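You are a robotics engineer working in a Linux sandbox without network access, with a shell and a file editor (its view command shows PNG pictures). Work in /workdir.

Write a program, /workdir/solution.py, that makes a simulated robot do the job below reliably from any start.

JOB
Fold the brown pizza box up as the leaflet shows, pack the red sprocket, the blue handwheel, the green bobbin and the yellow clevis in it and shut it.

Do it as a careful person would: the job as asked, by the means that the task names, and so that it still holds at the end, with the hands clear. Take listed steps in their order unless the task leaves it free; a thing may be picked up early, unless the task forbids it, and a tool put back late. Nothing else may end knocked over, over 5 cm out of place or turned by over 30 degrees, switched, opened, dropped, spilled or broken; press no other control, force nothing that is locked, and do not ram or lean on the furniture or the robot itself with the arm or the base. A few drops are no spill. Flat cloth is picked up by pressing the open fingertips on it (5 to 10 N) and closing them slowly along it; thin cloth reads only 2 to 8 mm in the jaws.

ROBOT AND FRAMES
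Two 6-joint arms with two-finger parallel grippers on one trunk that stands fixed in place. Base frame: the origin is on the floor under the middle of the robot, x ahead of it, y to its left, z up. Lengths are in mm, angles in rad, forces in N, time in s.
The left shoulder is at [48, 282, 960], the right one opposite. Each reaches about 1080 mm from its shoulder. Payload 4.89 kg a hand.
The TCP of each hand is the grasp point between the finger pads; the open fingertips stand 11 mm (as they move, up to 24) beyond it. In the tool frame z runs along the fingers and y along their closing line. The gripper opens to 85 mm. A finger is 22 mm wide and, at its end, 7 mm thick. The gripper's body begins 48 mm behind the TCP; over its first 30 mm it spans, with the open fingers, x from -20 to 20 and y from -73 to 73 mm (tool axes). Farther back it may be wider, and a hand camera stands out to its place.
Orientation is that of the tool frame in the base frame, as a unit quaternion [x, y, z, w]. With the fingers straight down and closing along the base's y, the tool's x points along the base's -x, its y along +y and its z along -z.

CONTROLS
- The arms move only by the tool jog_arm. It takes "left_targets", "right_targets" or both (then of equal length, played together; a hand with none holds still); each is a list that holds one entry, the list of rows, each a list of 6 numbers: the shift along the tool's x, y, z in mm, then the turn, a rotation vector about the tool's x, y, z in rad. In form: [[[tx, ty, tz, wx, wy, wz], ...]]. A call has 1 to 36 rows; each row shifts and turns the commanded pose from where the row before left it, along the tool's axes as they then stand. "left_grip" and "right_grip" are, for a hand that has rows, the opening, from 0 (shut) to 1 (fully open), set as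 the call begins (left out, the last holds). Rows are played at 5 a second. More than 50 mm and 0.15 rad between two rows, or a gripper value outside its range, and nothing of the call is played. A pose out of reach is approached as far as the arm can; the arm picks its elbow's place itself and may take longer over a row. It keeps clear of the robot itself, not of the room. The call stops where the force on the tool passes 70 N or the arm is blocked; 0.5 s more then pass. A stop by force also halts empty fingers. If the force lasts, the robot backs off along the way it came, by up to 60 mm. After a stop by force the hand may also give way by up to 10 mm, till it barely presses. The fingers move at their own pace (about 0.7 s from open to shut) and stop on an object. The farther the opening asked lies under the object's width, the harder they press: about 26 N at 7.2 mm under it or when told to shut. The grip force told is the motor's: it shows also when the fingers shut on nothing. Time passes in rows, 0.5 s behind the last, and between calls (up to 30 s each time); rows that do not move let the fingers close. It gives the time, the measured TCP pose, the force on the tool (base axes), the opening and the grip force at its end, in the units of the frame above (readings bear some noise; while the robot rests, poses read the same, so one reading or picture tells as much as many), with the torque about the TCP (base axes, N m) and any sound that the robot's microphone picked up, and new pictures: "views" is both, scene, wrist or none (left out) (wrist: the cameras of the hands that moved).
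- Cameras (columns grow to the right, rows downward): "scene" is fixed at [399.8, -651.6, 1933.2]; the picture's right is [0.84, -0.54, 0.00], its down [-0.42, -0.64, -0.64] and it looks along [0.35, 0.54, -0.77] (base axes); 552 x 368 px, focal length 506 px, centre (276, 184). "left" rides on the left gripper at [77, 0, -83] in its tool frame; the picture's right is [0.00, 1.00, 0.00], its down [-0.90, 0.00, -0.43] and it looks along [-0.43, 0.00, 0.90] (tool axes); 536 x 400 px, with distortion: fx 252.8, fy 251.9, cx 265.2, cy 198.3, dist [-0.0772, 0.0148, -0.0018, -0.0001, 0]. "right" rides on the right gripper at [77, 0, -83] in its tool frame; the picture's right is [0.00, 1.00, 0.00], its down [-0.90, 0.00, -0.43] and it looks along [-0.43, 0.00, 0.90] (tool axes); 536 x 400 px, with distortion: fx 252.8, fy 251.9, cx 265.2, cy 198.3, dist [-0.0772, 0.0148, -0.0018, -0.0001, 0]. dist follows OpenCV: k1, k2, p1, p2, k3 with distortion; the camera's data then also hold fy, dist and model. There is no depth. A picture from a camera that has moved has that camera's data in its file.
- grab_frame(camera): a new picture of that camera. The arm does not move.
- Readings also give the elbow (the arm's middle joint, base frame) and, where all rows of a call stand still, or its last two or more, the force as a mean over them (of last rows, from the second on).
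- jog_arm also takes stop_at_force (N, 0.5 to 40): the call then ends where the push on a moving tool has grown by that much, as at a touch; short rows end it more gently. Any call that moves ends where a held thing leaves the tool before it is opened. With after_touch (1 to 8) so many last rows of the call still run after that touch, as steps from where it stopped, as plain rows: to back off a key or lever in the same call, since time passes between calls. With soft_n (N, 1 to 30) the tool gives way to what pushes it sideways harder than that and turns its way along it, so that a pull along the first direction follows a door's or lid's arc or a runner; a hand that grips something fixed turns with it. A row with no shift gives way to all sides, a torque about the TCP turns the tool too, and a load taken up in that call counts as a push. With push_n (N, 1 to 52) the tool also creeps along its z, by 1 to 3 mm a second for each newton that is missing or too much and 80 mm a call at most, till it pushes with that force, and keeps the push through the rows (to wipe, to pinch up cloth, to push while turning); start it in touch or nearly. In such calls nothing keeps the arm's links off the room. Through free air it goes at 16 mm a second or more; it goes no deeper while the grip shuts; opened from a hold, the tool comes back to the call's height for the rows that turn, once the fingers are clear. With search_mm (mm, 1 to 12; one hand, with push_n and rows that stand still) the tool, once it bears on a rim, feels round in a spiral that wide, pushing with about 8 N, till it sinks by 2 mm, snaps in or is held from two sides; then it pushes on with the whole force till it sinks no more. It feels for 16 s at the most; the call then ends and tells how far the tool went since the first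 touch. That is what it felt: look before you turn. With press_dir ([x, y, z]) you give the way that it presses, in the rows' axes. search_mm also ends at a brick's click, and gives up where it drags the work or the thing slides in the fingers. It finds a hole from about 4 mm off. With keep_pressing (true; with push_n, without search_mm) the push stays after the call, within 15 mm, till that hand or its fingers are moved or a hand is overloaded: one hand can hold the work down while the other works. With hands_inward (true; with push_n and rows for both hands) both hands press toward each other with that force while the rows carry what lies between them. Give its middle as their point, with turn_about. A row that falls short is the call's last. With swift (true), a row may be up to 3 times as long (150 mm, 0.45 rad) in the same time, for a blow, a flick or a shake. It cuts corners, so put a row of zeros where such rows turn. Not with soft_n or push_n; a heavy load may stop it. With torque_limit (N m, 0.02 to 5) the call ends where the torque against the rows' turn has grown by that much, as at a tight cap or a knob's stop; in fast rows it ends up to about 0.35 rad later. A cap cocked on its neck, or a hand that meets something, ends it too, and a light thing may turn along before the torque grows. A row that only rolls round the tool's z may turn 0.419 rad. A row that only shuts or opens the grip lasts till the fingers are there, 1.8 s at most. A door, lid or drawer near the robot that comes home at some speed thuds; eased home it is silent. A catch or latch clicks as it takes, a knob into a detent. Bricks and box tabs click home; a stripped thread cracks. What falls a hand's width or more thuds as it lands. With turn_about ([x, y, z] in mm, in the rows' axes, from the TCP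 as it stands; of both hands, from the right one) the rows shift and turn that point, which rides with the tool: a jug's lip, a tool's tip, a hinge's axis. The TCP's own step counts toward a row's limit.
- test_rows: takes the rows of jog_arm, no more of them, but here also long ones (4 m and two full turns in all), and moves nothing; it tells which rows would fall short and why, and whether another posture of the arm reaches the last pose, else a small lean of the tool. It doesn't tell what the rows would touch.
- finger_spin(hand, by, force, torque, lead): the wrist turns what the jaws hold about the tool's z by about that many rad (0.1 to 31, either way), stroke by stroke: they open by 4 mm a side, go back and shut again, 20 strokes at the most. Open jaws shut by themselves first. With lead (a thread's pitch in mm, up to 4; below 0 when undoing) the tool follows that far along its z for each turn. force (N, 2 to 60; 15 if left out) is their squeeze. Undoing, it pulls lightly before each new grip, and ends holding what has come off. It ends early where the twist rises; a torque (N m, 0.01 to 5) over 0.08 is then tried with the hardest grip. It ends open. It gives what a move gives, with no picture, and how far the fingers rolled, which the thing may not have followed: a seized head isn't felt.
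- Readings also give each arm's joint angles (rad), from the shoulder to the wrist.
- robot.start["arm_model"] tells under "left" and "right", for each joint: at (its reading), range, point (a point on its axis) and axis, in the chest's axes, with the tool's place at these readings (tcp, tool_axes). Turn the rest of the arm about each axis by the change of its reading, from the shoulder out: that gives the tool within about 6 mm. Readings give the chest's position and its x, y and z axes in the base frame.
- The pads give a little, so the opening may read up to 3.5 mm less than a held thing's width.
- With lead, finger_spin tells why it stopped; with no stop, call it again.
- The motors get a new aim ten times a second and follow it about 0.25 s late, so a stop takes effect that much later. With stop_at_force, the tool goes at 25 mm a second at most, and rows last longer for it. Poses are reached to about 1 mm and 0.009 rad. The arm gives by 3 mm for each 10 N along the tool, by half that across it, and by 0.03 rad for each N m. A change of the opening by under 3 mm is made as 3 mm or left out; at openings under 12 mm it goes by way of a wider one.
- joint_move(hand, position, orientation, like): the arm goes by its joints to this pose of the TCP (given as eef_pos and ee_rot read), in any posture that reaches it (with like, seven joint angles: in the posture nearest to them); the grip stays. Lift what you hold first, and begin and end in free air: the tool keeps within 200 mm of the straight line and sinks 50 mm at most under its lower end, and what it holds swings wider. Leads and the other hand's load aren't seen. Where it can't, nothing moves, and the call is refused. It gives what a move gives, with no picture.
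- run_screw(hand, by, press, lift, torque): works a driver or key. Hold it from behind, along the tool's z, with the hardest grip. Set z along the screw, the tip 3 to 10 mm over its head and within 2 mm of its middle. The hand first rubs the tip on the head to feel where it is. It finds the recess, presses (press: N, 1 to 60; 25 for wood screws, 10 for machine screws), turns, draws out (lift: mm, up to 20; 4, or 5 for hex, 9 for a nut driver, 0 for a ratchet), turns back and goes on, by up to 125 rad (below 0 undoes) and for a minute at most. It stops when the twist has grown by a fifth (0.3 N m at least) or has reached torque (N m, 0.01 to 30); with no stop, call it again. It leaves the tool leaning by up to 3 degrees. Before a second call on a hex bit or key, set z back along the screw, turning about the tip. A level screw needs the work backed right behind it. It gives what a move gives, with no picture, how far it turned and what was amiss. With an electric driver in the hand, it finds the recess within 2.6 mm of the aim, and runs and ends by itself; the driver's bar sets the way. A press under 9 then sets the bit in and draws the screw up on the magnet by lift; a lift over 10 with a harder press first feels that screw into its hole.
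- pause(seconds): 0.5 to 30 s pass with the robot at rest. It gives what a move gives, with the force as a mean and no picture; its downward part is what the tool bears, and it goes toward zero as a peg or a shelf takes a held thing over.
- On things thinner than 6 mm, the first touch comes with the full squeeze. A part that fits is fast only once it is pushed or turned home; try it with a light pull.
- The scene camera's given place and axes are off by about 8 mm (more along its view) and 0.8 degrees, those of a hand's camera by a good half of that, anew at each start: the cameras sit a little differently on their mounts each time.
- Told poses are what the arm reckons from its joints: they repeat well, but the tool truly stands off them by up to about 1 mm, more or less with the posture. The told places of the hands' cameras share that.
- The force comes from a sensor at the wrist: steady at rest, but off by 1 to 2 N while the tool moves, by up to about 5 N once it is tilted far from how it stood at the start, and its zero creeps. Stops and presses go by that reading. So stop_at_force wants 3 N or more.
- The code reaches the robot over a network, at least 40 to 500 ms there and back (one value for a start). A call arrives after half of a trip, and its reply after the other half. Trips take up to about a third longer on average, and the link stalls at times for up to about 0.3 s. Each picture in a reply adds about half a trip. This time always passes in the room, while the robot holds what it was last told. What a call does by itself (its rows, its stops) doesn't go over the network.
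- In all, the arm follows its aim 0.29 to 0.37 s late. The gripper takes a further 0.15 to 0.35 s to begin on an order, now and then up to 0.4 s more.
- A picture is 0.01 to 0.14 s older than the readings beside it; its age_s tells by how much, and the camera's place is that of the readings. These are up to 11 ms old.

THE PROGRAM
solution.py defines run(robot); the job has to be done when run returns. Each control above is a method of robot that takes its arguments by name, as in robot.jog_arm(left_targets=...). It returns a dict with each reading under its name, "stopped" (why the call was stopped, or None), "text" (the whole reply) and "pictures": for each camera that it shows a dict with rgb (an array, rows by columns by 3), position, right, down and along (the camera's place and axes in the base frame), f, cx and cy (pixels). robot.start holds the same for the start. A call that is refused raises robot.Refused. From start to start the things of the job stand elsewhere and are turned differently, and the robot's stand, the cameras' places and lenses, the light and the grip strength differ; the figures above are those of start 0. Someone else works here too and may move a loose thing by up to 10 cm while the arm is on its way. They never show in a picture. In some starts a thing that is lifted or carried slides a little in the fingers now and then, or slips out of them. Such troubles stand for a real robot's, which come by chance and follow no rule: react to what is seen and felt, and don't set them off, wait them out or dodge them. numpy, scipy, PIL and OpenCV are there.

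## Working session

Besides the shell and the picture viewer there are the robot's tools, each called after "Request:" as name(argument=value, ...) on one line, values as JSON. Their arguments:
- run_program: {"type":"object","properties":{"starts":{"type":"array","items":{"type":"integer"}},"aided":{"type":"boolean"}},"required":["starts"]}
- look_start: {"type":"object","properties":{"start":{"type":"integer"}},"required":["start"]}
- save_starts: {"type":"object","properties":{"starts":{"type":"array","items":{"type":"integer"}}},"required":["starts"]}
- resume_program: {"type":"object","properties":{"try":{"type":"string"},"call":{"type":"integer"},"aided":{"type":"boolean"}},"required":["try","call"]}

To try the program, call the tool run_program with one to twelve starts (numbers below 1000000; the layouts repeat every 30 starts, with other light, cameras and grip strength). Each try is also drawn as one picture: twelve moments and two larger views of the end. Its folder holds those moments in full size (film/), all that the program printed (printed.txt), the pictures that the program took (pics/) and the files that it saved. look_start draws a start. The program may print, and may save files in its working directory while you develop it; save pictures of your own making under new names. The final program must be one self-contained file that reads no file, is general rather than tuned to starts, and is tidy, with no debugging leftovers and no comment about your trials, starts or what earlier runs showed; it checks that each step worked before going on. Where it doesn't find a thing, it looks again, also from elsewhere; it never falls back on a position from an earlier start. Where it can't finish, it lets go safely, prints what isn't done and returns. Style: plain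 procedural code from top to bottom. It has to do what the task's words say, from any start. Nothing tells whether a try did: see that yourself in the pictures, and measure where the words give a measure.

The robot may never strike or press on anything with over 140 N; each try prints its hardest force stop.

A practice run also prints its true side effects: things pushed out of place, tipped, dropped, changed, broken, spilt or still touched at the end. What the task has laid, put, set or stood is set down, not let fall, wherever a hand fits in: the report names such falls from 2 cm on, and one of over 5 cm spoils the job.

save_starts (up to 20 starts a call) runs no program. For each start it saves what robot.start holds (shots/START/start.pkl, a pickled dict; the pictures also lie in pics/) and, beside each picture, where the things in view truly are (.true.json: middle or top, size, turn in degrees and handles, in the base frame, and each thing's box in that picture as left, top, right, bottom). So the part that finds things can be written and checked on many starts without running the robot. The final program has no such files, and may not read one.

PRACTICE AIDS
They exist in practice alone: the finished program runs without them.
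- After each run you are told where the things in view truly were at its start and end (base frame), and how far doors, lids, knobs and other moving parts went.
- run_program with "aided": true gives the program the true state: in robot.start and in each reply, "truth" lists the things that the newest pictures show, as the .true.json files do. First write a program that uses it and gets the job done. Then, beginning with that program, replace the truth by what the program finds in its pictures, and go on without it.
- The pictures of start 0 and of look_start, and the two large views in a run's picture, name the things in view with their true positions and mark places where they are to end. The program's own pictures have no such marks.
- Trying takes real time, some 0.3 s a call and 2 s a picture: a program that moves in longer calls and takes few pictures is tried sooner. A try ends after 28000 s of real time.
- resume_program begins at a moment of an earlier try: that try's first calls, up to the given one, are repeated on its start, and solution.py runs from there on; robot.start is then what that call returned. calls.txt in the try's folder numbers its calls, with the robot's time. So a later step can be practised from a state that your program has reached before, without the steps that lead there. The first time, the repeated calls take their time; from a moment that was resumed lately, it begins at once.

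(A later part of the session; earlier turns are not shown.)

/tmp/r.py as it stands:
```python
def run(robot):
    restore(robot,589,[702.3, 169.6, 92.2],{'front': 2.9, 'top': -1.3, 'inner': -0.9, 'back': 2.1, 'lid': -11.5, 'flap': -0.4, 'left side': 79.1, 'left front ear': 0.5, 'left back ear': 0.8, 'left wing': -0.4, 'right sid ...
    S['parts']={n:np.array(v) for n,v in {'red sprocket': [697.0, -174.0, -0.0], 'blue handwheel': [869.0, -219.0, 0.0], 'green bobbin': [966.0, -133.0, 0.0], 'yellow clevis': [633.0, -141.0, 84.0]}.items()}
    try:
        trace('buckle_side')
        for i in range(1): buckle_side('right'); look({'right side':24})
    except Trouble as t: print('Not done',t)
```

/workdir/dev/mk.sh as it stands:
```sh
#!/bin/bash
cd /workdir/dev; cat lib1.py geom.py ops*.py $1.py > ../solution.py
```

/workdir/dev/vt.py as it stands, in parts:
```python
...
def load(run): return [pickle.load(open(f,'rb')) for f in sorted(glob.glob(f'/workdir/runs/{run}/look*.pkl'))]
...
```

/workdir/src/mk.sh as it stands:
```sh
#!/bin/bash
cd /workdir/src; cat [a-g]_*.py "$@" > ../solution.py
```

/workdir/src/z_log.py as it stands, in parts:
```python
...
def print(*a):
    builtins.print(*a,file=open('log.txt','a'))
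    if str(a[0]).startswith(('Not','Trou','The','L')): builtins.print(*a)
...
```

```bash
cd /workdir && cat src/b_model.py src/c_vision.py
```

```text
# ---------------------------------------------------------------- the box

def blank():
    """The panels of the blank: name -> (parent, a point on the crease, the crease's axis, flat outline)."""
    def mirrored(half):
        return half + [(-x, y) for x, y in half[::-1]]
    panels = {
        'floor': (None, None, None, mirrored([(91.5, -96.5), (91.5, 96.5)])),
        'front': ('floor', (0, -96.5), (-1, 0), mirrored([(91, -96.5), (91, -145.5)])),
        'top': ('front', (0, -145.5), (-1, 0), mirrored([(88, -145.5), (88, -152.2)])),
        'inner': ('top', (0, -152.2), (-1, 0), mirrored([(88.2, -152.2), (85.6, -200)])),
        'back': ('floor', (0, 96.5), (1, 0), mirrored([(91, 96.5), (91, 145.6)])),
        'lid': ('back', (0, 145.6), (1, 0), mirrored([(86.8, 145.6), (86.8, 328.6)])),
        'flap': ('lid', (0, 328.6), (1, 0), mirrored([(82, 328.6), (71, 368.6)]))}
    for h, s in SIDE.items():
        for name, parent, (x, y), axis, outline in (
                ('side', 'floor', (91.5, 0), (0, -s), [(91.5, -93.2), (140.1, -93.2), (140.1, 93.2), (91.5, 93.2)]),
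                ('front ear', h + ' side', (0, -93.2), (-1, 0), [(93.5, -93.2), (93.5, -152.5), (127, -152.5), (138.2, -139.5), (138.2, -93.2)]),
                ('back ear', h + ' side', (0, 93.2), (1, 0), [(93.5, 93.2), (93.5, 149), (127, 149), (138.2, 136.5), (138.2, 93.2)]),
                ('wing', 'lid', (86.8, 0), (0, -s), [(86.8, 150.5), (104, 160), (119, 178), (127.7, 200), (127.7, 305), (86.8, 321)])):
            panels[h + ' ' + name] = (parent, (s * x, y), axis, [(s * u, v) for u, v in outline])
    return panels


PANELS = blank()
CREASES = [name for name in PANELS if name != 'floor']
CARD = 3              # its thickness
OVERHANG = 112        # the table's edge lies this far behind the middle of the floor while the tray is folded


def folded(angles):
    """The rotation and shift of each panel (box frame) at these crease angles."""
    placed = {'floor': (np.eye(3), np.zeros(3))}
    for name, (parent, point, axis, _) in PANELS.items():
        if parent:
            R, t = placed[parent]
            Q, hinge = turned([*axis, 0], angles.get(name, 0)), np.array([*point, CARD / 2])
            placed[name] = (R @ Q, R @ (hinge - Q @ hinge) + t)
    return placed


def distance_from_blank(p, centre, yaw):
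    """How far a point of the table lies from the flat blank at this place."""
    q = tuple((np.r_[np.subtract(p[:2], centre[:2]), 0] @ turned(UP, yaw))[:2])
    return -max(cv2.pointPolygonTest(np.float32(panel[3]), q, True) for panel in PANELS.values())


# ---------------------------------------------------------------- pictures

def prepare(camera, picture):
    """A view: the camera's data, the colours with the cast taken out, how brown each pixel is and where the hand is not."""
    rgb = np.float32(picture['rgb'])
    for limit in (.3, .15):
        grey = rgb[(np.ptp(rgb, axis=2) < limit * rgb.max(2)) & (rgb.min(2) > 60) & (rgb.max(2) < 250)]
        white = np.median(grey / grey[:, 1:2], axis=0) if len(grey) > 1000 else np.ones(3, np.float32)
        rgb /= white
    view = {'camera': camera, 'position': np.array(picture['position']), 'dist': np.array(picture.get('dist', np.zeros(5))),
            'axes': np.array([picture['right'], picture['down'], picture['along']]), 'rgb': cv2.GaussianBlur(rgb, (0, 0), .8),
            'f': np.array([picture['f'], picture.get('fy', picture['f'])]), 'centre': np.array([picture['cx'], picture['cy']])}
    r, g, b = view['rgb'].transpose(2, 0, 1)
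    view['brown'], view['free'] = r - b, np.ones(r.shape, np.uint8)
    if camera in HANDS:
        half = [(.13, .06), (.17, .24), (.39, .28), (1.2, .85)]
        cv2.fillPoly(view['free'], [np.int32(np.array(half + [(-x, y) for x, y in half[::-1]]) * view['f'] + view['centre'])], 0)
    chroma = (r - b) / (r + b + 20)
    view['card'] = np.clip((np.minimum(chroma, .75 - chroma) - .13) / .06, -1, 1) * view['free']
    return view


def take_view(camera):
    return prepare(camera, S['robot'].grab_frame(camera=camera)['pictures'][camera])


def camera_pose(view, state):
    """The camera's place and axes, set right by what is known of its mount."""
    error = np.array([state.get((view['camera'], i), 0.) for i in range(6)])
    return view['position'] + error[:3] @ view['axes'], cv2.Rodrigues(np.radians(error[3:]))[0] @ view['axes']


def project(view, state, points):
    position, axes = camera_pose(view, state)
    x, y, z = ((points - position) @ axes.T).T
    x, y = np.clip(np.array([x, y]) / np.maximum(z, 20), -1.5, 1.5)
    (k1, k2, p1, p2, k3), r = view['dist'], x * x + y * y
    gain = 1 + r * (k1 + r * (k2 + r * k3)) + 2 * p1 * y + 2 * p2 * x
    return np.column_stack([x * gain + p2 * r, y * gain + p1 * r]) * view['f'] + view['centre'] - .5


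def on_level(view, pixels, z):
    """The points at the height z that these pixels show."""
    position, axes = camera_pose(view, S['mount'])
    flat = cv2.undistortPoints(((pixels + .5 - view['centre']) / view['f'])[:, None], np.eye(3), view['dist'])[:, 0]
    rays = np.c_[flat, np.ones(len(flat))] @ axes
    return position + rays * (z - position[2]) / np.minimum(rays[:, 2:], -.05)


def sample(image, pixels):
    return cv2.remap(image, np.float32(pixels), None, cv2.INTER_LINEAR)


# ---------------------------------------------------------------- finding the box
# A state of the box is a dict of x, y, yaw and the crease angles; it also carries the errors of the cameras' mounts.

PLACE_SPREAD = {'x': 10, 'y': 10, 'yaw': 3}
MOUNT_SPREAD = {(h, i): 3 if i < 3 else .3 for h in HANDS for i in range(6)}


def known_state():
    return {**S['mount'], **S['fold'], 'x': S['c'][0], 'y': S['c'][1], 'yaw': S['yaw']}


def rim(outline, spacing):
    """Points along a panel's outline on both faces, the corners first, each with a second point 1 mm further on."""
    corners = np.array(outline, float)
    points = []
    for a, b in zip(corners, np.roll(corners, -1, axis=0)):
        n = int(np.linalg.norm(b - a) / spacing) + 1
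        points += [[[*(a + (b - a) * u + unit(b - a) * on), z] for on in (0, 1)] for u in np.arange(n) / n for z in (0, CARD)]
    return np.array(points)


COARSE_RIMS = {name: rim(panel[3], 50)[:, 0] for name, panel in PANELS.items()}
FINE_RIMS = {name: rim(panel[3], 6) for name, panel in PANELS.items()}


def placed(state, rims):
    """The rims' points in the base frame."""
    B, c = turned(UP, state['yaw']), [state['x'], state['y'], S['table']]
    return np.concatenate([rims[name] @ (B @ R).T + (B @ t + c) for name, (R, t) in folded(state).items()])


def silhouette(view, state, points, scale=1):
    pixels = np.int32(((project(view, state, points) + .5) * scale - .5) * 16)
    mask = np.zeros(np.multiply(view['free'].shape, scale), np.uint8)
    for panel in np.split(pixels, np.cumsum([len(r) for r in COARSE_RIMS.values()])[:-1]):
        cv2.fillConvexPoly(mask, cv2.convexHull(panel), 1, shift=4)
    return mask


def cover(views, state):
    """The card pixels less the other pixels that the box covers in this state."""
    points, total = placed(state, COARSE_RIMS), 0
    for view in views:
        mask = silhouette(view, state, points)
        total += cv2.mean(view['card'], mask)[0] * cv2.countNonZero(mask)
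    return total


def slide_to_fit(views, state, steps):
    """Shift and turn the box, by ever smaller steps, as long as it covers more card."""
    best = cover(views, state)
    for step in steps:
        before = None
        while before != best:
            before = best
            for name, change in [(name, s * step * size) for name, size in (('x', 1), ('y', 1), ('yaw', .3)) for s in (1, -1)]:
                other = {**state, name: state[name] + change}
                score = cover(views, other)
                if score > best + 1:
                    best, state = score, other
    return state


def bend_to_fit(views, state, names):
    """Try each named crease through its whole range; it stays as it is unless another angle is clearly better."""
    for name in names:
        options = [{**state, name: a} for a in [state[name], *range(-15, 126, 5)]]
        state = max(options, key=lambda other: cover(views, other) - 20 * (other is not options[0]) - abs(other[name] - state[name]) / 2)
    return state


def match_outline(view, state, reach):
    """For the rim points on the silhouette: their index, pixel, outward normal and how far out the card's edge is seen."""
    points = placed(state, FINE_RIMS)
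    pixels = project(view, state, points[:, 0])
    along = project(view, state, points[:, 1]) - pixels
    normals = along[:, ::-1] * [1, -1] / (np.linalg.norm(along, axis=1, keepdims=True) + 1e-9)
    mask = silhouette(view, state, placed(state, COARSE_RIMS), 4)

    def across(image, offsets, scale=1):
        return sample(image, (pixels[:, None] + normals[:, None] * np.array(offsets)[:, None] + .5) * scale - .5)
    normals *= 1 - 2 * np.float32(across(mask, [1], 4))
    usable = across(view['free'], [-reach - 2, reach + 2]).all(1) & (across(mask, [-2, .6, 2, 4], 4) == [1, 0, 0, 0]).all(1)
    offsets = np.arange(-reach, reach + .1, .125)
    fall = across(view['brown'], offsets - 1) - across(view['brown'], offsets + 1)
    fall *= across(view['card'], offsets + 3) < .5
    peak = np.where(fall > .75 * fall.max(1, keepdims=True), fall, 0) * (np.abs(offsets - offsets[fall.argmax(1), None]) < 2)
    out = np.where(fall.max(1) > 6, (peak ** 2) @ offsets / ((peak ** 2).sum(1) + 1e-9), 99)
    return np.flatnonzero(usable), pixels[usable], normals[usable], out[usable]


def fit_outline(views, state, spread):
    """Refine the values named in spread, which tells how well each is known already, on the edges in the views.

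    Returns the state and the share of its outline that is then seen where it should be.
    """
    names, sigma, first = list(spread), np.array(list(spread.values())), np.array([state[name] for name in spread])
    for reach in (9, 7, 5, 4, 3, 3):
        matches = [match_outline(view, state, reach) for view in views]

        def outward(other):
            points = placed(other, FINE_RIMS)[:, 0]
            return np.concatenate([((project(view, other, points[index]) - pixels) * normals).sum(1)
                                   for view, (index, pixels, normals, _) in zip(views, matches)])
        out = np.concatenate([match[3] for match in matches])
        J = np.column_stack([outward({**state, name: state[name] + .1}) / .1 for name in names])
        weight = np.maximum(0, 1 - (out / (reach * .9)) ** 2) ** 2
        now = np.array([state[name] for name in names])
        now += np.linalg.solve(J.T * weight @ J + np.diag(sigma ** -2.), J.T * weight @ out + (first - now) / sigma ** 2)
        state = {**state, **dict(zip(names, now))}
    return state, np.mean(np.abs(out) < 1.5) if len(out) > 50 else 0


def anywhere(views, state):
    """The box put where the card is seen, at the turn that fits best."""
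    spots = np.concatenate([on_level(view, np.argwhere(view['card'][::4, ::4] > .9)[:, ::-1] * 4., S['table']) for view in views])
    spots = spots[(np.abs(spots[:, :2] - [800, 150]) < [350, 650]).all(1)]
    if len(spots) < 100:
        return state
    options = []
    for yaw in state['yaw'] + (np.arange(0, 360, 30) if state['front'] < 30 else np.array([0, -30, 30])):
        x, y, _ = np.median(spots, axis=0) - placed({**state, 'x': 0, 'y': 0, 'yaw': yaw}, COARSE_RIMS).mean(0)
        options.append(slide_to_fit(views, {**state, 'x': x, 'y': y, 'yaw': yaw}, (32, 16, 8)))
    return slide_to_fit(views, max(options, key=lambda other: cover(views, other)), (4, 2))


def guesses(views, expected):
    """States to begin a fit from: first what the last step may have made of the box, then ever less likely ones."""
    before, names = known_state(), [name for name in expected if name in CREASES]
    stages = [{**before, **{name: before[name] + u * (value - before[name]) for name, value in expected.items()}} for u in (1, .5, 0)]

    def best(options):
        return max(options, key=lambda state: cover(views, state) + 30 * (state is options[0]))
    yield best([slide_to_fit(views, bend_to_fit(views, state, names), (4, 2)) for state in stages[:3 if expected else 1]])
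    state = best([bend_to_fit(views, slide_to_fit(views, state, (16, 8, 4, 2)), names * 2) for state in stages[:3 if expected else 1]])
    yield state
    yield bend_to_fit(views, anywhere(views, state), names)
    yield bend_to_fit(views, state, [name for name in CREASES if name in S['spread']] * 2)


def see_box(views, expected):
    """Take over the state of the box that the views show, if any; expected holds what the last step was to change."""
    found, least = None, .6
    for guess in guesses(views, expected):
        state, share = fit_outline(views, guess, {**S['spread'], **{name: 3 for name in expected if name in CREASES}})
        if share > least:
            found, least = state, share + .05
        if share > .85:
            break
    if found:
        set_box(found['x'], found['y'], found['yaw'])
        S['fold'] = {name: found[name] for name in CREASES}
    S['share'] = least - .05
    return found is not None


# ---------------------------------------------------------------- finding the parts

Part = namedtuple('Part', 'long short high hue tolerance saturation spot')
PARTS = {'red sprocket': Part(50, 50, 21, 358, 16, .5, (31, -45)),
         'blue handwheel': Part(47, 47, 22, 221, 20, .42, (31, 16)),
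         'green bobbin': Part(40, 40, 24, 131, 30, .3, (-34, -36)),
         'yellow clevis': Part(47, 26, 20, 45, 9, .58, (-36, 24))}


def hull_of(part, x, y, yaw):
    """The corners of an upright prism that just holds the part."""
    if part.long == part.short:
        outline = [(cos(a), sin(a)) for a in range(0, 360, 20)]
    else:
        outline = [(1, 1), (1, -1), (-1, -1), (-1, 1)]
    corners = [(u * part.long / 2, v * part.short / 2, z) for u, v in outline for z in (0, part.high)]
    return np.array(corners) @ turned(UP, yaw).T + [x, y, S['table']]


def sightings(view, part):
    """For each blob of the part's colour over the table: how like the part it is, and its place (x, y, yaw)."""
    hue, saturation, value = cv2.split(cv2.cvtColor(view['rgb'], cv2.COLOR_RGB2HSV))
    off = wrap(hue - part.hue) / part.tolerance
    mask = np.uint8((np.abs(off) < 1) & (saturation > part.saturation) & (value > 25))
    for blob in cv2.findContours(mask, cv2.RETR_EXTERNAL, cv2.CHAIN_APPROX_SIMPLE)[0]:
        if cv2.contourArea(blob) < 40:
            continue
        hull = cv2.convexHull(blob)
        moments = cv2.moments(hull)
        x, y, _ = on_level(view, np.array([[moments['m10'], moments['m01']]]) / moments['m00'], S['table'] + part.high / 2)[0]
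        if not (S['span'][0] < x < S['span'][1] and abs(y) < 700):
            continue
        inside = cv2.fillConvexPoly(np.zeros_like(mask), hull, 1)
        ring = cv2.dilate(inside, np.ones((17, 17))) > cv2.dilate(inside, np.ones((7, 7)))
        trust = np.mean(value[ring] > .3 * np.median(value[saturation < .5])) * min(1, 1.6 - 2 * abs(np.median(off[inside * mask > 0])))
        for yaw in range(0, 180, 3) if part.long > part.short else [0]:
            model = cv2.convexHull(np.float32(project(view, S['mount'], hull_of(part, x, y, yaw))))
            common = cv2.intersectConvexConvex(np.float32(hull), model)[0]
            yield trust * common / (moments['m00'] + cv2.contourArea(model) - common), (x, y, yaw)


def see_parts(views, names=PARTS):
    """Take over the places of the parts that the views show; returns their names."""
    seen = set()
    for name in names:
        likeness, place = max((s for view in views for s in sightings(view, PARTS[name])), default=(0, None))
        S['like'][name] = likeness
        if likeness > .5:
            S['parts'][name] = np.array(place)
            seen.add(name)
    return seen


# ---------------------------------------------------------------- looking

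def lookout(h, heading=0):
    """A pose from which a hand's camera sees the whole box; heading swings the hand round the box."""
    out = turned(UP, SIDE[h] * heading) @ [0, SIDE[h], 0] @ S['B']
    return reaching(h, [0, 60, 250] + 80 * out, -UP - tan(15) * out, out)


def park(h):
    """Take an idle hand well out of the other's way."""
    p, R = lookout(h)
    move({h: (p + [0, SIDE[h] * 245, 0], R)}, rest=2)


def withdraw():
    """Take both hands straight up and out to their lookouts."""
    take_stand(HANDS)
    travel({h: lookout(h) for h in HANDS}, 260)
    move({h: S['aim'][h] for h in HANDS}, grip={h: 0 for h in HANDS}, rest=3)
    take_stand(HANDS)


def search(what, found):
    """Look over the table from high up, from one place after another, until found(views) holds; returns all views."""
    R, views = frame([tan(10), 0, -1], [-1, 0, 0]), []
    for x, y in ((685, 0), (770, -120), (640, 120)):
        take_stand(HANDS)
        travel({h: (np.array([x, y + 80 + 250 * SIDE[h], S['table'] + 350]), R) for h in HANDS}, 300)
        move({h: S['aim'][h] for h in HANDS}, grip={h: 0 for h in HANDS}, rest=4)
        views += [take_view(h) for h in HANDS]
        if found(views):
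            return views
    raise Trouble(what + ' could not be found')


def look(expected):
    """Withdraw the hands and find the box and the parts; look again if the box is not where the hands look."""
    for _ in range(3):
        withdraw()
        views, centre = [take_view(h) for h in HANDS], world([0, 60, 0])
        if not see_box(views, expected):
            search('the box', lambda views: see_box(views[-2:], expected))
        elif np.linalg.norm(world([0, 60, 0]) - centre) < 80:
            break
        expected = {}
    S['in sight'] = see_parts(views)


def calibrate():
    """See the flat blank from all round, and so learn how the hands' cameras sit on their mounts."""
    for _ in range(3):
        look({})
        views = [take_view(h) for h in HANDS]
        for h in HANDS:
            park(OTHER[h])
            views.append(take_view(OTHER[h]))
            for heading in (65, 130):
                move({h: lookout(h, heading)}, rest=2)
                views.append(take_view(h))
            move({h: lookout(h)})
        state, share = fit_outline(views, known_state(), S['spread'])
        if share > .85:
            S['mount'] = {key: state[key] for key in MOUNT_SPREAD}
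            S['spread'] = {**PLACE_SPREAD, **{name: .7 for name in CREASES}}
            return look({})
    raise Trouble('the views of the blank do not agree')
```

```bash
cd /workdir && cat src/z_log.py src/y_dev.py dev/res.py dev/vt.py; tail -60 runs/041_start197/log.txt
```

```text
# ---- dev: logging
import pickle
np.set_printoptions(precision=1,suppress=True,linewidth=200)
TN={'wall top':'top','inner wall':'inner','front wall':'front','back wall':'back','lid':'lid','lid flap':'flap'}
for a,b in (('right','left'),('left','right')):
    for k,v in (('side','side'),('front ear','front ear'),('back ear','back ear'),('lid wing','wing')): TN[a+' '+k]=b+' '+v
D={'n':0,'truth':{},'fold':{},'pics':[],'seen':set(),'shown':{},'tag':''}
import builtins
def print(*a):
    builtins.print(*a,file=open('log.txt','a'))
    if str(a[0]).startswith(('Not','Trou','The','L')): builtins.print(*a)
def short(k): return ''.join(w[0] for w in k.split()) if ' ' in k else k
def take_view(c):
    r=S['robot'].grab_frame(camera=c); p=dict(r['pictures'][c]); p['name']=c; D['pics'].append(p)
    seen={t['name'].replace('brown pizza box ',''):t for t in r.get('truth') or []}
    D['truth'].update(seen); D['seen']|=set(seen); D['fold'].update({TN[k]:t['now'] for k,t in seen.items() if k in TN})
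    return prepare(c,p)
def dump(**k):
    pickle.dump(dict(pics=D['pics'],truth=dict(D['truth']),seen=list(D['seen']),fold=dict(D['fold']),tag=D['tag'],mount=S['mount'],**k),open('look%02d.pkl'%D['n'],'wb')); D['n']+=1; D['pics']=[]; D['seen']=set()
_see_box,_attempt,_see_parts=see_box,attempt,see_parts
def see_box(views,expected):
    before=dict(S['fold']); box=(*S['c'][:2],S['yaw']); ok=_see_box(views,expected); b=D['truth'].get('brown pizza box'); F=S['fold']
    o='%2d %4ds %s q%.2f %s'%(D['n'],S['reply']['time_s'],D['tag'][:26],S['share'],np.r_[S['c'][:2],S['yaw']])
    if b and 'brown pizza box' in D['seen']: o+=' e'+str(np.r_[S['c'][:2]-b['centre'][:2],wrap(S['yaw']-b['yaw'])].round().astype(int))
    for n in CREASES:
        t=D['fold'].get(n,F[n])
        if abs(F[n]-before[n])>4 or abs(F[n]-t)>5: o+=' %s %.0f'%(short(n),F[n])+('/%.0f'%t if D['fold'] else '')
    print(o); dump(expected=expected,before=before,box=box,after=dict(F),table=S['table']); return ok
def see_parts(views,names=PARTS):
    seen=_see_parts(views,names)
    if len(names)==1 or D['tag'][:4] in('','pack'):
        print('    parts',' '.join('%s %.2f %s'%(n[0],S['like'][n],(S['parts'][n][:2]-(D['truth'][n]['centre'][:2] if n in D['truth'] else 0)).round().astype(int)) for n in names if n in seen))
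    if len(names)==1: dump()
    return seen
def attempt(what,*a,**k):
    D['tag']=what; return _attempt(what,*a,**k)
def restore(robot,edge,box,fold,mount,table):
    S.update(robot=robot, heard='', table=table, edge=edge, span=(edge-60,edge+450), mount=dict(zip(MOUNT_SPREAD,mount)), like={}, fold=fold, parts={}, carrying=False, locked=False, flush=False)
    S['spread']={**PLACE_SPREAD,**{n:.7 for n in CREASES if fold['front']<82 or n.split()[-1] in('back','lid','flap','wing') or 'back' in n}}
    if fold['front']>=82: fold.update({'front': 89.3, 'top': 92, 'inner': 87, **pair('side', 89.5), **pair('front ear', 90)})
    note(robot.start); S['aim']={h:measured(h) for h in HANDS}; set_box(*box); S['in sight']=set()
# ---- dev: tracing
import inspect
def trace(*fns,cams=('scene',),hands=HANDS):
    plain=globals()['move']; last={}
    def traced(ways,*a,**k):
        st=inspect.stack(0); mine=[f for f in st if f.function in fns]
        try: return plain(ways,*a,**k)
        finally:
            if mine and st[1].function!='travel':
                out='L%d '%mine[0].lineno
                for h in hands:
                    out+='%s %s F%s w%.0f '%(h[0],np.round(in_box(fingertip(h,(0,0,tip_length(opening(h)))))).astype(int),np.round(np.array(S['reply'][h+'_force'])@S['B']).astype(int),opening(h))
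                seen={}
                for c in cams: seen.update({t['name'].replace('brown pizza box ',''):t for t in S['robot'].grab_frame(camera=c).get('truth') or []})
                new={short(TN[n]):round(t['now']) for n,t in seen.items() if n in TN}
                if 'brown pizza box' in seen: b=seen['brown pizza box']; new['box']=[round(v) for v in (*in_box(b['centre']),b['yaw'])]
                print(out,{n:v for n,v in new.items() if last.get(n)!=v},S['reply'].get('heard') or ''); last.update(new)
    globals()['move']=traced
"""python dev/res.py RUN LOOK 'body' : build a solution that restores the state of that look and runs body"""
import sys,pickle,json,subprocess,glob
run,k,body=sys.argv[1],int(sys.argv[2]),sys.argv[3]
d=pickle.load(open(f'/workdir/runs/{run}/look{k:02d}.pkl','rb')); E=json.load(open('/workdir/src/edges.json')); edge=E[str(int(run.split('start')[1])%30)]+5
line=[l for l in open((glob.glob(f'/workdir/runs/{run}/log.txt')+[f'/workdir/runs/{run}/printed.txt'])[0]) if l.startswith('%2d '%k)][0]; print(line.strip()[:150])
box=[float(v) for v in line.split('[')[1].split(']')[0].split()]
t=float(line.split()[1][:-1]); calls=[l.split() for l in open(f'/workdir/runs/{run}/calls.txt')]
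print('call',[c[0] for c in calls if c[3]=='grab_frame' and t-1<float(c[1])<t+2.2])
parts={n:[*t['centre'][:2],t['yaw']*(n[0]=='y')] for n,t in d['truth'].items() if n.split()[0] in('red','blue','green','yellow')}
src=f"def run(robot):\n    restore(robot,{edge},{box},{ {n:round(float(v),1) for n,v in d['after'].items()} },{[round(float(v),3) for v in d['mount'].values()]},{float(d['table'])})\n    S['parts']={{n:np.array(v) for n,v in {parts}.items()}}\n    try:\n"+''.join('        '+l+'\n' for l in body.split('\n'))+"    except Trouble as t: print('Not done',t)\n"
open('/tmp/r.py','w').write(src); subprocess.run(['/workdir/src/mk.sh','z_log.py','y_dev.py','/tmp/r.py'])
"""vision test helpers"""
import pickle,glob,sys,time,numpy as np,cv2
np.set_printoptions(precision=1,suppress=True,linewidth=200)
G={}; exec(''.join(open(f).read() for f in sorted(glob.glob('/workdir/src/[a-g]_*.py'))),G); globals().update(G); S.update(table=740.,mount={})
def load(run): return [pickle.load(open(f,'rb')) for f in sorted(glob.glob(f'/workdir/runs/{run}/look*.pkl'))]
def views_of(d): return [prepare(p['name'],p) for p in d['pics']]
PIV={'front wall':(0,-96.5),'back wall':(0,96.5),'left side':(-91.5,0),'right side':(91.5,0),'brown pizza box':(0,0)}
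def true_state(d):
    T=d['truth']; b=T['brown pizza box']; yaw=b['yaw']; x,y=b['centre'][:2]
    st={**{n:0. for n in PANELS if n!='floor'},**d['fold'],'x':x,'y':y,'yaw':yaw}
    # refine from all centres on the middle line and the pivots
    A=[];B=[]
    for n in d['seen']:
        t=T[n]
        if n in PIV: A.append(PIV[n]); B.append(t.get('pivot',t['centre'])[:2])
    def res(p):
        R=turned(UP,p[2])[:2,:2]; r=[((np.array(B)-p[:2])@R-A).ravel()] if A else []
        r.append([((np.array(T[n]['centre'][:2])-p[:2])@R)[0] for n in d['seen'] if n in('lid','lid flap','inner wall','wall top','front wall','back wall')])
        r.append([p[2]-yaw,.1*(p[0]-x),.1*(p[1]-y)]); return np.concatenate(r)
    from scipy.optimize import least_squares
    p=least_squares(res,[x,y,yaw]).x; st.update(x=p[0],y=p[1],yaw=p[2])
    return st
def draw(view,state,file=None,sc=2):
    im=cv2.resize(np.uint8(np.clip(view['rgb'],0,255))[:,:,::-1],None,fx=sc,fy=sc,interpolation=cv2.INTER_CUBIC)
    idx,px,n,out=match_outline(view,state,4)
    for p,o in zip(px,out): cv2.circle(im,tuple(np.int32((p+.5)*sc*8)),8,(0,255,0) if abs(o)<.6 else (0,0,255) if o>50 else (255,0,0) if o>0 else (255,0,255),-1,cv2.LINE_AA,3)
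    if file: cv2.imwrite(file,im)
    return im
MOUNT={(h,i):5 if i<3 else .5 for h in HANDS for i in range(6)}
RUNS=['035_start1','035_start11','035_start5','036_start4']
def calib_set(run):
    L=load(run); k=[i for i,d in enumerate(L) if d['tag']=='calib']
    D=dict(L[k[0]-1]); D['seen']=sorted(set(sum([L[i]['seen'] for i in [k[0]-1]+k],[]))); D['truth']=L[k[-1]]['truth']; D['fold']=L[k[-1]]['fold']
    return L,true_state(D),[v for i in [k[0]-1]+k for v in views_of(L[i])],k[-1]
    parts r 0.55 [-5 -5] b 0.70 [ 4 -4] g 0.89 [ 0 -8] y 0.78 [ 1 -9]
 0    5s  q0.99 [805.6 229.  164.9] e[ 0 -4  0]
    parts r 0.55 [-5 -5] b 0.70 [ 5 -4] g 0.89 [ 0 -8] y 0.78 [ 1 -9]
 1   28s  q0.98 [808.2 233.6 164.9] e[2 1 0]
    parts b 0.74 [  5 -12]
 2   65s  q0.97 [806.1 233.  164.9] e[0 0 0]
    parts b 0.67 [-1  4]
 3   86s sliding the box q0.96 [757.2 179.3 167. ] e[ 0 -1  0]
 4  105s sliding the box q0.98 [752.8 173.  167.2] e[0 0 0]
 5  142s turning the blank q0.98 [750.8 169.9  89.8] e[0 0 0] lid -11/0
 6  176s lifting the left side q0.96 [751.2 167.9  89.9] e[0 0 0] lid -11/0 ls 23/22
 7  207s folding the left side q0.98 [751.9 167.5  89.9] e[ 0 -1  0] lid -11/0 ls 83/82
 8  241s lifting the right side q0.97 [753.2 171.   89.8] e[0 0 0] lid -10/0 rs 19/19
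 9  272s folding the right side q0.99 [753.7 171.9  89.8] e[0 0 0] lid -10/0 rs 82/82
10  308s folding the left back ear q0.98 [754.  172.3  89.9] e[0 0 0] lid -10/0 lbe 85/83
11  343s folding the right back ear q0.97 [754.3 171.8  89.8] e[-1  0  0] lid -10/0 rs 80/73 rbe 82/83
12  383s folding the left front ear q0.98 [754.6 172.6  89.8] e[0 1 0] lid -10/0 lfe 82/83
13  418s folding the right front ea q0.99 [754.6 172.9  89.8] e[0 0 0] lid -11/0 rfe 85/84
14  433s squaring the sides q0.99 [754.1 172.7  89.9] e[0 0 0] lid -10/0 ls 84/83 rs 83/82
15  480s raising the front wall q0.93 [752.6 171.   89.2] e[0 0 0] front 51/50 lid -10/0
16  518s bending the inner wall q0.98 [753.2 171.1  89.1] e[0 0 0] inner 44/43 lid -10/0
17  590s locking the front wall q0.99 [753.6 171.1  90.1] e[0 0 0] front 89/89 top 90/93 inner 87/86 lid -11/0 ls 90/90 lfe 90/90 rs 91/90 rfe 90/90
18  631s raising the back wall q0.97 [753.7 171.4  89.8] e[0 0 0] back 35/34 lid -1/-1
19  677s folding the left wing q0.99 [754.4 171.4  90. ] e[-1  0  0] lw 70/68
20  723s folding the right wing q0.98 [755.6 172.   89.8] e[0 0 0] rw 70/68
21  763s folding the flap q0.97 [756.1 172.2  89.8] e[-1  0  0] flap 69/69
    parts r 0.88 [ 1 -1]
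23  799s packing the red sprocket q0.97 [756.3 172.3  89.8] e[-1  0  0]
    parts r 0.85 [-2  2] b 0.70 [-2  3]
    parts b 0.91 [1 1]
25  835s packing the blue handwheel q0.97 [756.3 172.1  89.8] e[-1  0  0]
    parts r 0.85 [-2  2] b 0.81 [1 2]
    parts g 0.92 [0 2]
27  869s packing the green bobbin q0.97 [756.2 172.1  89.8] e[-1  0  0]
    parts r 0.85 [-2  1] b 0.82 [1 3] g 0.94 [ 1 -3]
    parts y 0.88 [ 1 -1]
    parts y 0.89 [1 0]
Trouble while packing the yellow clevis: stopped in row 27 (right hand): the held thing left the tool; the commanded pose is now the measured one
30  902s packing the yellow clevis q0.97 [756.3 172.3  89.8] e[-1  0  0]
    parts r 0.86 [-2  2] b 0.82 [1 3] g 0.94 [ 1 -3] y 0.87 [  4 -37]
31  923s packing the yellow clevis q0.99 [757.9 235.2  87.8] e[-1  0  0]
    parts r 0.87 [-1  1] b 0.83 [ 1 -2] g 0.95 [ 1 -2] y 0.90 [ 0 -5]
    parts y 0.62 [-4  2]
33  959s packing the yellow clevis q0.96 [732.7 285.1 102.6] e[0 0 1]
    parts r 0.91 [-1  1] b 0.76 [-1 -2] g 0.94 [ 1 -3] y 0.88 [ 0 -5]
    parts y 0.72 [-4  1]
35  995s packing the yellow clevis q0.97 [713.7 328.4 105.3] e[ 0 -1  0]
    parts r 0.91 [-1  2] b 0.77 [ 0 -2] g 0.95 [ 1 -3] y 0.90 [ 0 -5]
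    parts y 0.71 [-3  1]
37 1033s packing the yellow clevis q0.98 [692.  369.7 107.8] e[-1  0  0]
    parts r 0.91 [-1  1] b 0.81 [ 0 -2] g 0.95 [ 1 -2] y 0.90 [ 1 -4]
    parts y 0.70 [-2  2]
39 1069s packing the yellow clevis q0.55 [692.  369.7 107.8] e[ -71 -242  -90]
40 1078s packing the yellow clevis q0.55 [692.  369.7 107.8] e[ -71 -242  -90]
41 1085s packing the yellow clevis q0.55 [692.  369.7 107.8] e[ -71 -242  -90]
42 1091s packing the yellow clevis q0.55 [692.  369.7 107.8] e[ -71 -242  -90]
Not done: the box could not be found
```

```bash
cd /workdir && cat > /tmp/v.py <<'E'
import pickle,cv2,numpy as np
ims=[]
for k in (29,30,31,32,33):
    d=pickle.load(open(f'runs/041_start197/look{k:02d}.pkl','rb'))
    print(k,d['truth']['yellow clevis'],[p['name'] for p in d['pics']])
    ims+=[p['rgb'][:,:,::-1] for p in d['pics']]
ims=ims[1:7]
cv2.imwrite('/tmp/a.png',np.vstack([np.hstack(ims[:3]),np.hstack(ims[3:6])]))
E
python3 /tmp/v.py; ls runs/041_start197; cat runs/041_start197/printed.txt | tail -20
```

```text
29 {'name': 'yellow clevis', 'centre': [827.0, -404.0, 750.0], 'size': [47.0, 26.0, 20.0], 'yaw': -127.0, 'tilt': 0, 'foot_top_z': [740.0, 760.0]} ['right']
30 {'name': 'yellow clevis', 'centre': [747.0, 88.0, 792.0], 'size': [47.0, 26.0, 20.0], 'yaw': -22.0, 'tilt': 48, 'foot_top_z': [766.0, 817.0]} ['left', 'right']
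31 {'name': 'yellow clevis', 'centre': [741.0, 157.0, 756.0], 'size': [47.0, 26.0, 20.0], 'yaw': -3.0, 'tilt': 90, 'foot_top_z': [743.0, 769.0]} ['left', 'right']
32 {'name': 'yellow clevis', 'centre': [741.0, 157.0, 756.0], 'size': [47.0, 26.0, 20.0], 'yaw': -3.0, 'tilt': 90, 'foot_top_z': [743.0, 769.0]} ['right']
33 {'name': 'yellow clevis', 'centre': [736.0, 204.0, 756.0], 'size': [47.0, 26.0, 20.0], 'yaw': 13.0, 'tilt': 90, 'foot_top_z': [743.0, 769.0]} ['left', 'right']
calls.txt
film
film.png
log.txt
look00.pkl
look01.pkl
look02.pkl
look03.pkl
look04.pkl
look05.pkl
look06.pkl
look07.pkl
look08.pkl
look09.pkl
look10.pkl
look11.pkl
look12.pkl
look13.pkl
look14.pkl
look15.pkl
look16.pkl
look17.pkl
look18.pkl
look19.pkl
look20.pkl
look21.pkl
look22.pkl
look23.pkl
look24.pkl
look25.pkl
look26.pkl
look27.pkl
look28.pkl
look29.pkl
look30.pkl
look31.pkl
look32.pkl
look33.pkl
look34.pkl
look35.pkl
look36.pkl
look37.pkl
look38.pkl
look39.pkl
look40.pkl
look41.pkl
look42.pkl
pics
printed.txt
solution.py
Trouble while packing the yellow clevis: stopped in row 27 (right hand): the held thing left the tool; the commanded pose is now the measured one
Not done: the box could not be found
```

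View /tmp/a.png

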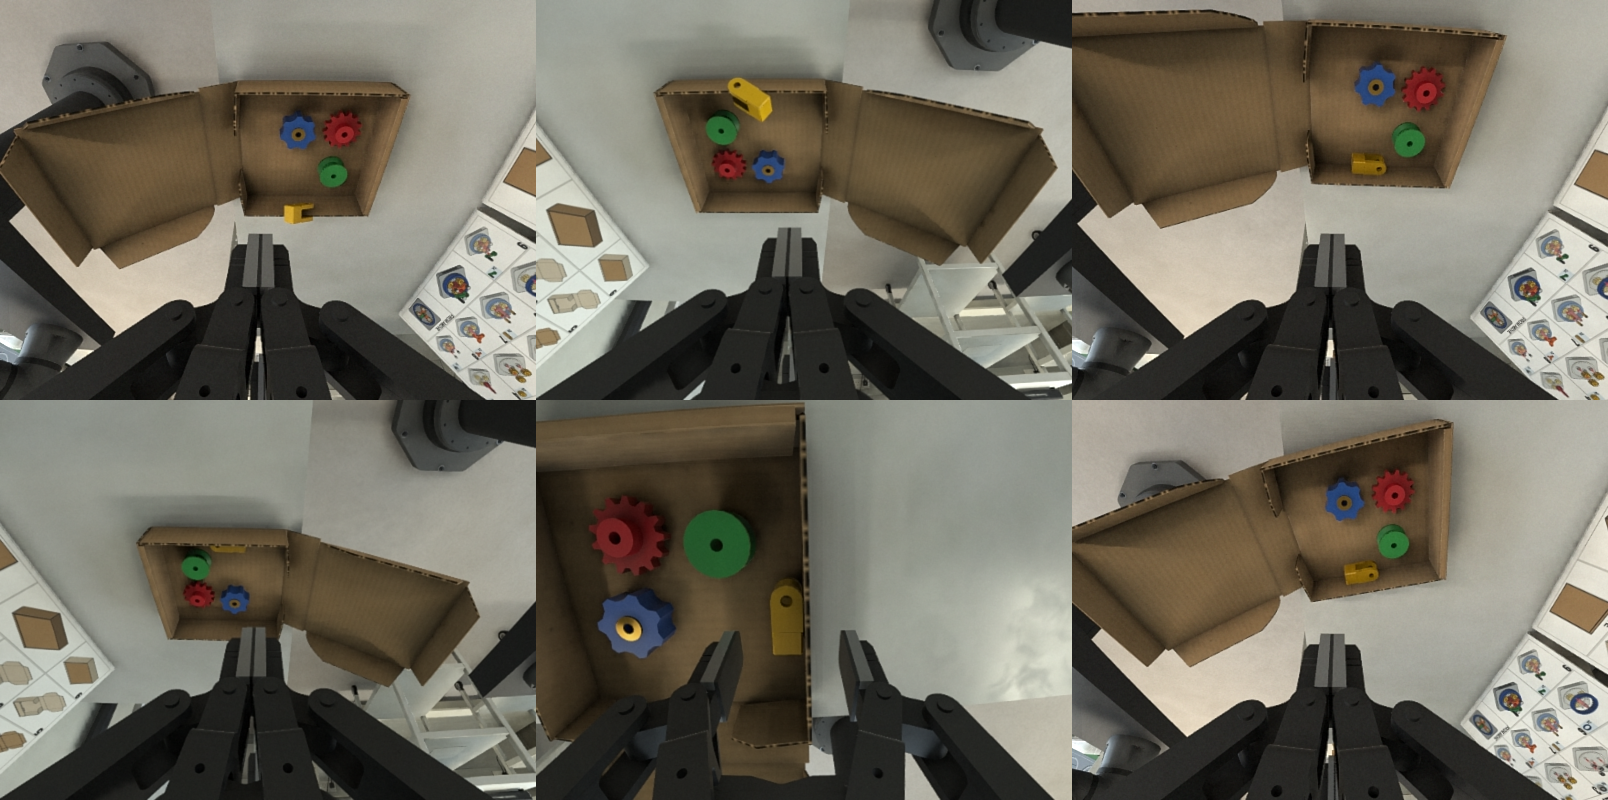

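```bash
cd /workdir; python3 dev/res.py 041_start197 30 'drag((756,235)); look({})'; grep -n "" runs/041_start197/calls.txt | sed -n '325,350p' | cut -c1-200; cat src/d_steps.py | sed -n 1,110p
```

```text
30  902s packing the yellow clevis q0.97 [756.3 172.3  89.8] e[-1  0  0]
call ['348', '349']
325:325 855.8 s jog_arm
326:326 858.4 s jog_arm
327:327 860.3 s jog_arm
328:328 862.2 s jog_arm
329:329 866.8 s jog_arm
330:330 869.1 s jog_arm
331:331 869.3 s grab_frame
332:332 869.6 s grab_frame
333:333 872.8 s jog_arm
334:334 877.4 s jog_arm
335:335 878.5 s jog_arm
336:336 878.7 s grab_frame
337:337 881.1 s jog_arm
338:338 882.2 s jog_arm
339:339 882.4 s grab_frame
340:340 883.6 s jog_arm
341:341 885.7 s jog_arm
342:342 887.7 s jog_arm
343:343 893.8 s jog_arm
344:344 895.4 s jog_arm
345:345 896.7 s jog_arm
346:346 901.3 s jog_arm
347:347 902.8 s jog_arm
348:348 903.0 s grab_frame
349:349 903.3 s grab_frame
350:350 906.4 s jog_arm


# ---------------------------------------------------------------- bringing the blank to the table's edge

def feel_table():
    """Touch the table's front edge and its top with the right hand, away from the blank and the parts."""
    def room(y):
        spots = [(x, y) for x in range(520, 760, 20)]
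        return min([distance_from_blank(p, S['c'], S['yaw']) for p in spots] +
                   [np.linalg.norm(part[:2] - p) - 25 for part in S['parts'].values() for p in spots])
    y = max(range(-300, 120, 10), key=lambda y: min(room(y), 60) - abs(y + 150) / 100)
    toward = S['B'][0]
    travel({'right': (np.array([500, y, S['table'] + 14]), FINGERS_DOWN)}, grip={'right': 0})
    touch('right', toward * 230)
    S['edge'] = fingertip('right')[0] + 11
    S['span'] = (S['edge'] - 60, S['edge'] + 450)
    move({'right': [shifted('right', -15 * toward), shifted('right', 30 * UP - 15 * toward), shifted('right', 30 * UP + 28 * toward)]})
    touch('right', -40 * UP, 3)
    S['table'] = fingertip('right')[2]
    set_box(*S['c'][:2], S['yaw'])


def clear_way(places):
    """Whether the blank keeps off the parts at all of these places (x, y, yaw)."""
    return all(distance_from_blank(part, place, place[2]) > 45 for part in S['parts'].values() for place in places)


def turning_place():
    """The nearest place along the table's edge at which the blank can be turned without meeting a part."""
    x, yaws = S['edge'] + OVERHANG, S['yaw'] + wrap(90 - S['yaw']) * np.linspace(0, 1, 20)
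    for y in range(170, 460, 10):
        if clear_way([(x, y, yaw) for yaw in yaws]):
            break
    return x, y


def beside_parts(x, gap=200):
    """A place for the box at this x, as near to the middle between the arms as the parts on the table allow."""
    loose = [part for part in S['parts'].values() if np.abs(in_box([*part[:2], 0])[:2]).max() > 95]
    return x, max([170] + [part[1] + gap for part in loose if part[0] < x + gap + 30])


def drag(goal):
    """Slide the box over the table under the left hand's fingertips."""
    way = in_box([*goal, S['table']])
    spot = np.array([0, 68. if S['fold']['flap'] > 30 else 30., 25])
    R = min((reaching('left', p, -UP, -S['B'][0])[1] for p in (spot, spot + way)), key=lambda R: -R[2, 2])
    park('right')
    travel({'left': (world(spot) - R @ TIP, R)}, grip={'left': 0})
    touch('left', [0, 0, -40])
    move({'left': S['aim']['left']}, rest=2, push_n=14, press_dir=downward('left'))
    move({'left': shifted('left', way * 1.05)}, 8, push_n=14, press_dir=downward('left'))


def swing():
    """Turn the blank's lid toward the robot: one hand pins the floor, the other pushes a wing's edge."""
    turn = wrap(90 - S['yaw'])
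    pusher = 'left' if turn > 0 else 'right'
    s, along = SIDE[pusher], {'left': 255, 'right': 285}[pusher]

    def spot(angle, x=132.3, z=0):
        return turned(UP, angle) @ [s * x, along, z]

    def beside_wing(angle, x, z):
        return reaching(pusher, spot(angle, x, z), -UP, turned(UP, angle) @ [0, 1, 0])
    pin = reaching(OTHER[pusher], [0, 0, 25], unit(from_shoulder(OTHER[pusher], S['c'])) @ S['B'] * tan(15) - UP, -S['B'][0])
    travel({OTHER[pusher]: pin, pusher: beside_wing(0, 152, 25)}, grip={h: 0 for h in HANDS})
    press(OTHER[pusher], 8)
    angles, x = np.linspace(0, turn, int(abs(turn) / 2) + 2), 152
    if world(spot(0, 152))[0] > S['edge'] - 18:
        touch(pusher, [0, 0, -45])
        move({pusher: S['aim'][pusher]}, rest=3, push_n=10, press_dir=downward(pusher))
        while len(angles) > 1 and world(spot(angles[0], 142))[0] > S['edge'] - 20:
            level = in_box(S['aim'][pusher][0] + S['aim'][pusher][1] @ TIP)[2]
            n = min(len(angles) - 1, int(np.clip((world(spot(angles[0], 142))[0] - S['edge'] + 30) / 11, 1, 6)))
            move({pusher: [beside_wing(a, 132.3, level) for a in angles[:n + 1]]}, 7, push_n=10, press_dir=downward(pusher))
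            angles, x = angles[n:], 142
    move({pusher: [beside_wing(angles[0], x, -20)] + [beside_wing(a, 132.3, -20) for a in angles] + [beside_wing(turn, 152, -20)]}, 15)


# ---------------------------------------------------------------- folding the tray

def buckle_side(h):
    """Push against a flat side's edge and lead it upward, so that the side rises off the table."""
    s, point = SIDE[h], (-11, 0, 20)

    def finger(x, z):
        return at([s * x, 0, z], -UP, [s, 0, 0], point)
    hold_down(OTHER[h], [-s * 25, -10, CARD], 25, 10 if s > 0 else 0, force=35)
    travel({h: finger(150, 12)}, grip={h: 60})
    touch(h, [0, 0, -20], 3)
    level = in_box(fingertip(h, point))[2]
    lift([h], 4)
    move({h: finger(147, level + .2)}, 2, rest=1)
    if not move({h: finger(130, level + .2)}, 1.5, stop_at_force=5):
        raise Trouble('the finger missed the edge of the side')
    edge = s * in_box(fingertip(h, point))[0]
    arc = [(49 * (1 - cos(a)) + squeeze, 49 * sin(a) * (1 - a / 170)) for a, squeeze in [(10, 9), (18, 8), (28, 6), (38, 4), (50, 2), (60, 2)]]
    move({h: [finger(edge - way, level + z) for way, z in [(4, .2), (5, 3), (8.5, 3.5)] + arc]}, 1.5)
    move({h: finger(150, 22 + level)}, 6, rest=1)


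def fold_side(h):
    """Push a side far past upright and hold it there, so that it springs back to upright."""
    s, point = SIDE[h], (-11, 0, 24)

    def finger(x, z, lean=0):
        return reaching(h, [s * x, -10, z], [-s * sin(lean), 0, -cos(lean)], [s, 0, 0], point)

    def on_side(a):
```

Request:
resume_program(try="041_start197", call=349, aided=true)

```text
start 197: the program ran to its end; ended at 923 s after 9 calls; force stops 0; side effects: none; picture: runs/042_start197/film.png
truly, at the start (base frame, mm): brown pizza box middle [806.0, 233.0, 741.0], turned 165.0 degrees; red sprocket middle [1003.0, -400.0, 750.0], turned 153.0 degrees; brown pizza box inside top [806.0, 231.0, 743.0], turned 165.0 degrees; blue handwheel middle [1025.0, -158.0, 751.0], turned -5.0 degrees; green bobbin middle [820.0, -320.0, 752.0], turned 124.0 degrees; yellow clevis middle [827.0, -404.0, 750.0], turned -127.0 degrees; brown pizza box right back ear middle [662.0, 147.0, 741.0], turned to 0.0 degrees (shut 90.0, open 0.0); brown pizza box right side middle [694.0, 264.0, 741.0], turned to 0.0 degrees (shut 90.0, open 0.0); brown pizza box right lid wing middle [640.0, 29.0, 741.0], turned to 0.0 degrees (shut 90.0, open 0.0); brown pizza box lid flap middle [714.0, -103.0, 741.0], turned to 0.0 degrees (shut 90.0, open 0.0); brown pizza box back wall middle [774.0, 116.0, 741.0], turned to -0.0 degrees (shut 90.0, open 0.0); brown pizza box right front ear middle [726.0, 382.0, 741.0], turned to -0.0 degrees (shut 90.0, open 0.0); brown pizza box lid middle [744.0, 4.0, 741.0], turned to 0.0 degrees (shut 90.0, open 0.0)
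truly, at the end (base frame, mm): brown pizza box middle [758.0, 221.0, 741.0], turned 88.0 degrees; red sprocket middle [801.0, 246.0, 753.0], turned -158.0 degrees; brown pizza box inside top [756.0, 221.0, 743.0], turned 88.0 degrees; blue handwheel middle [741.0, 252.0, 754.0], turned 17.0 degrees; green bobbin middle [793.0, 182.0, 755.0], turned 161.0 degrees; yellow clevis middle [740.0, 140.0, 791.0], turned -18.0 degrees; brown pizza box right lid wing middle [547.0, 322.0, 827.0], turned to 68.4 degrees (shut 90.0, open 0.0); brown pizza box left lid wing middle [541.0, 134.0, 827.0], turned to 68.4 degrees (shut 90.0, open 0.0); brown pizza box right back ear middle [664.0, 289.0, 766.0], turned to 83.9 degrees (shut 90.0, open 0.0); brown pizza box lid middle [538.0, 228.0, 809.0], turned to -2.3 degrees (shut 90.0, open 0.0); brown pizza box left side middle [755.0, 129.0, 766.0], turned to 89.4 degrees (shut 90.0, open 0.0); brown pizza box right side middle [761.0, 313.0, 766.0], turned to 89.4 degrees (shut 90.0, open 0.0); brown pizza box left back ear middle [660.0, 160.0, 766.0], turned to 83.9 degrees (shut 90.0, open 0.0); brown pizza box back wall middle [640.0, 225.0, 754.0], turned to 30.3 degrees (shut 90.0, open 0.0); brown pizza box wall top middle [852.0, 218.0, 790.0], turned to 92.3 degrees (shut 90.0, open 0.0); brown pizza box lid flap middle [460.0, 231.0, 872.0], turned to 68.6 degrees (shut 90.0, open 0.0)
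truly, parts that move: brown pizza box right back ear turns from 90 (shut) to 0 (open) degrees: 0 at the start, -11.1 to 143 on the way, 83.9 at the end; brown pizza box right side turns from 90 (shut) to 0 (open) degrees: 0 at the start, 0 to 139.9 on the way, 89.4 at the end; brown pizza box right lid wing turns from 90 (shut) to 0 (open) degrees: 0 at the start, 0 to 117.8 on the way, 68.4 at the end; brown pizza box lid flap turns from 90 (shut) to 0 (open) degrees: 0 at the start, -0.3 to 118.2 on the way, 68.6 at the end; brown pizza box back wall turns from 90 (shut) to 0 (open) degrees: -0 at the start, -3.5 to 86.8 on the way, 30.3 at the end; brown pizza box right front ear turns from 90 (shut) to 0 (open) degrees: -0 at the start, -11.1 to 141.9 on the way, 89.6 at the end; brown pizza box lid turns from 90 (shut) to 0 (open) degrees: 0 at the start, -9.7 to 6.9 on the way, -2.3 at the end; brown pizza box front wall turns from 90 (shut) to 0 (open) degrees: -0 at the start, -0 to 90.9 on the way, 89.4 at the end
```

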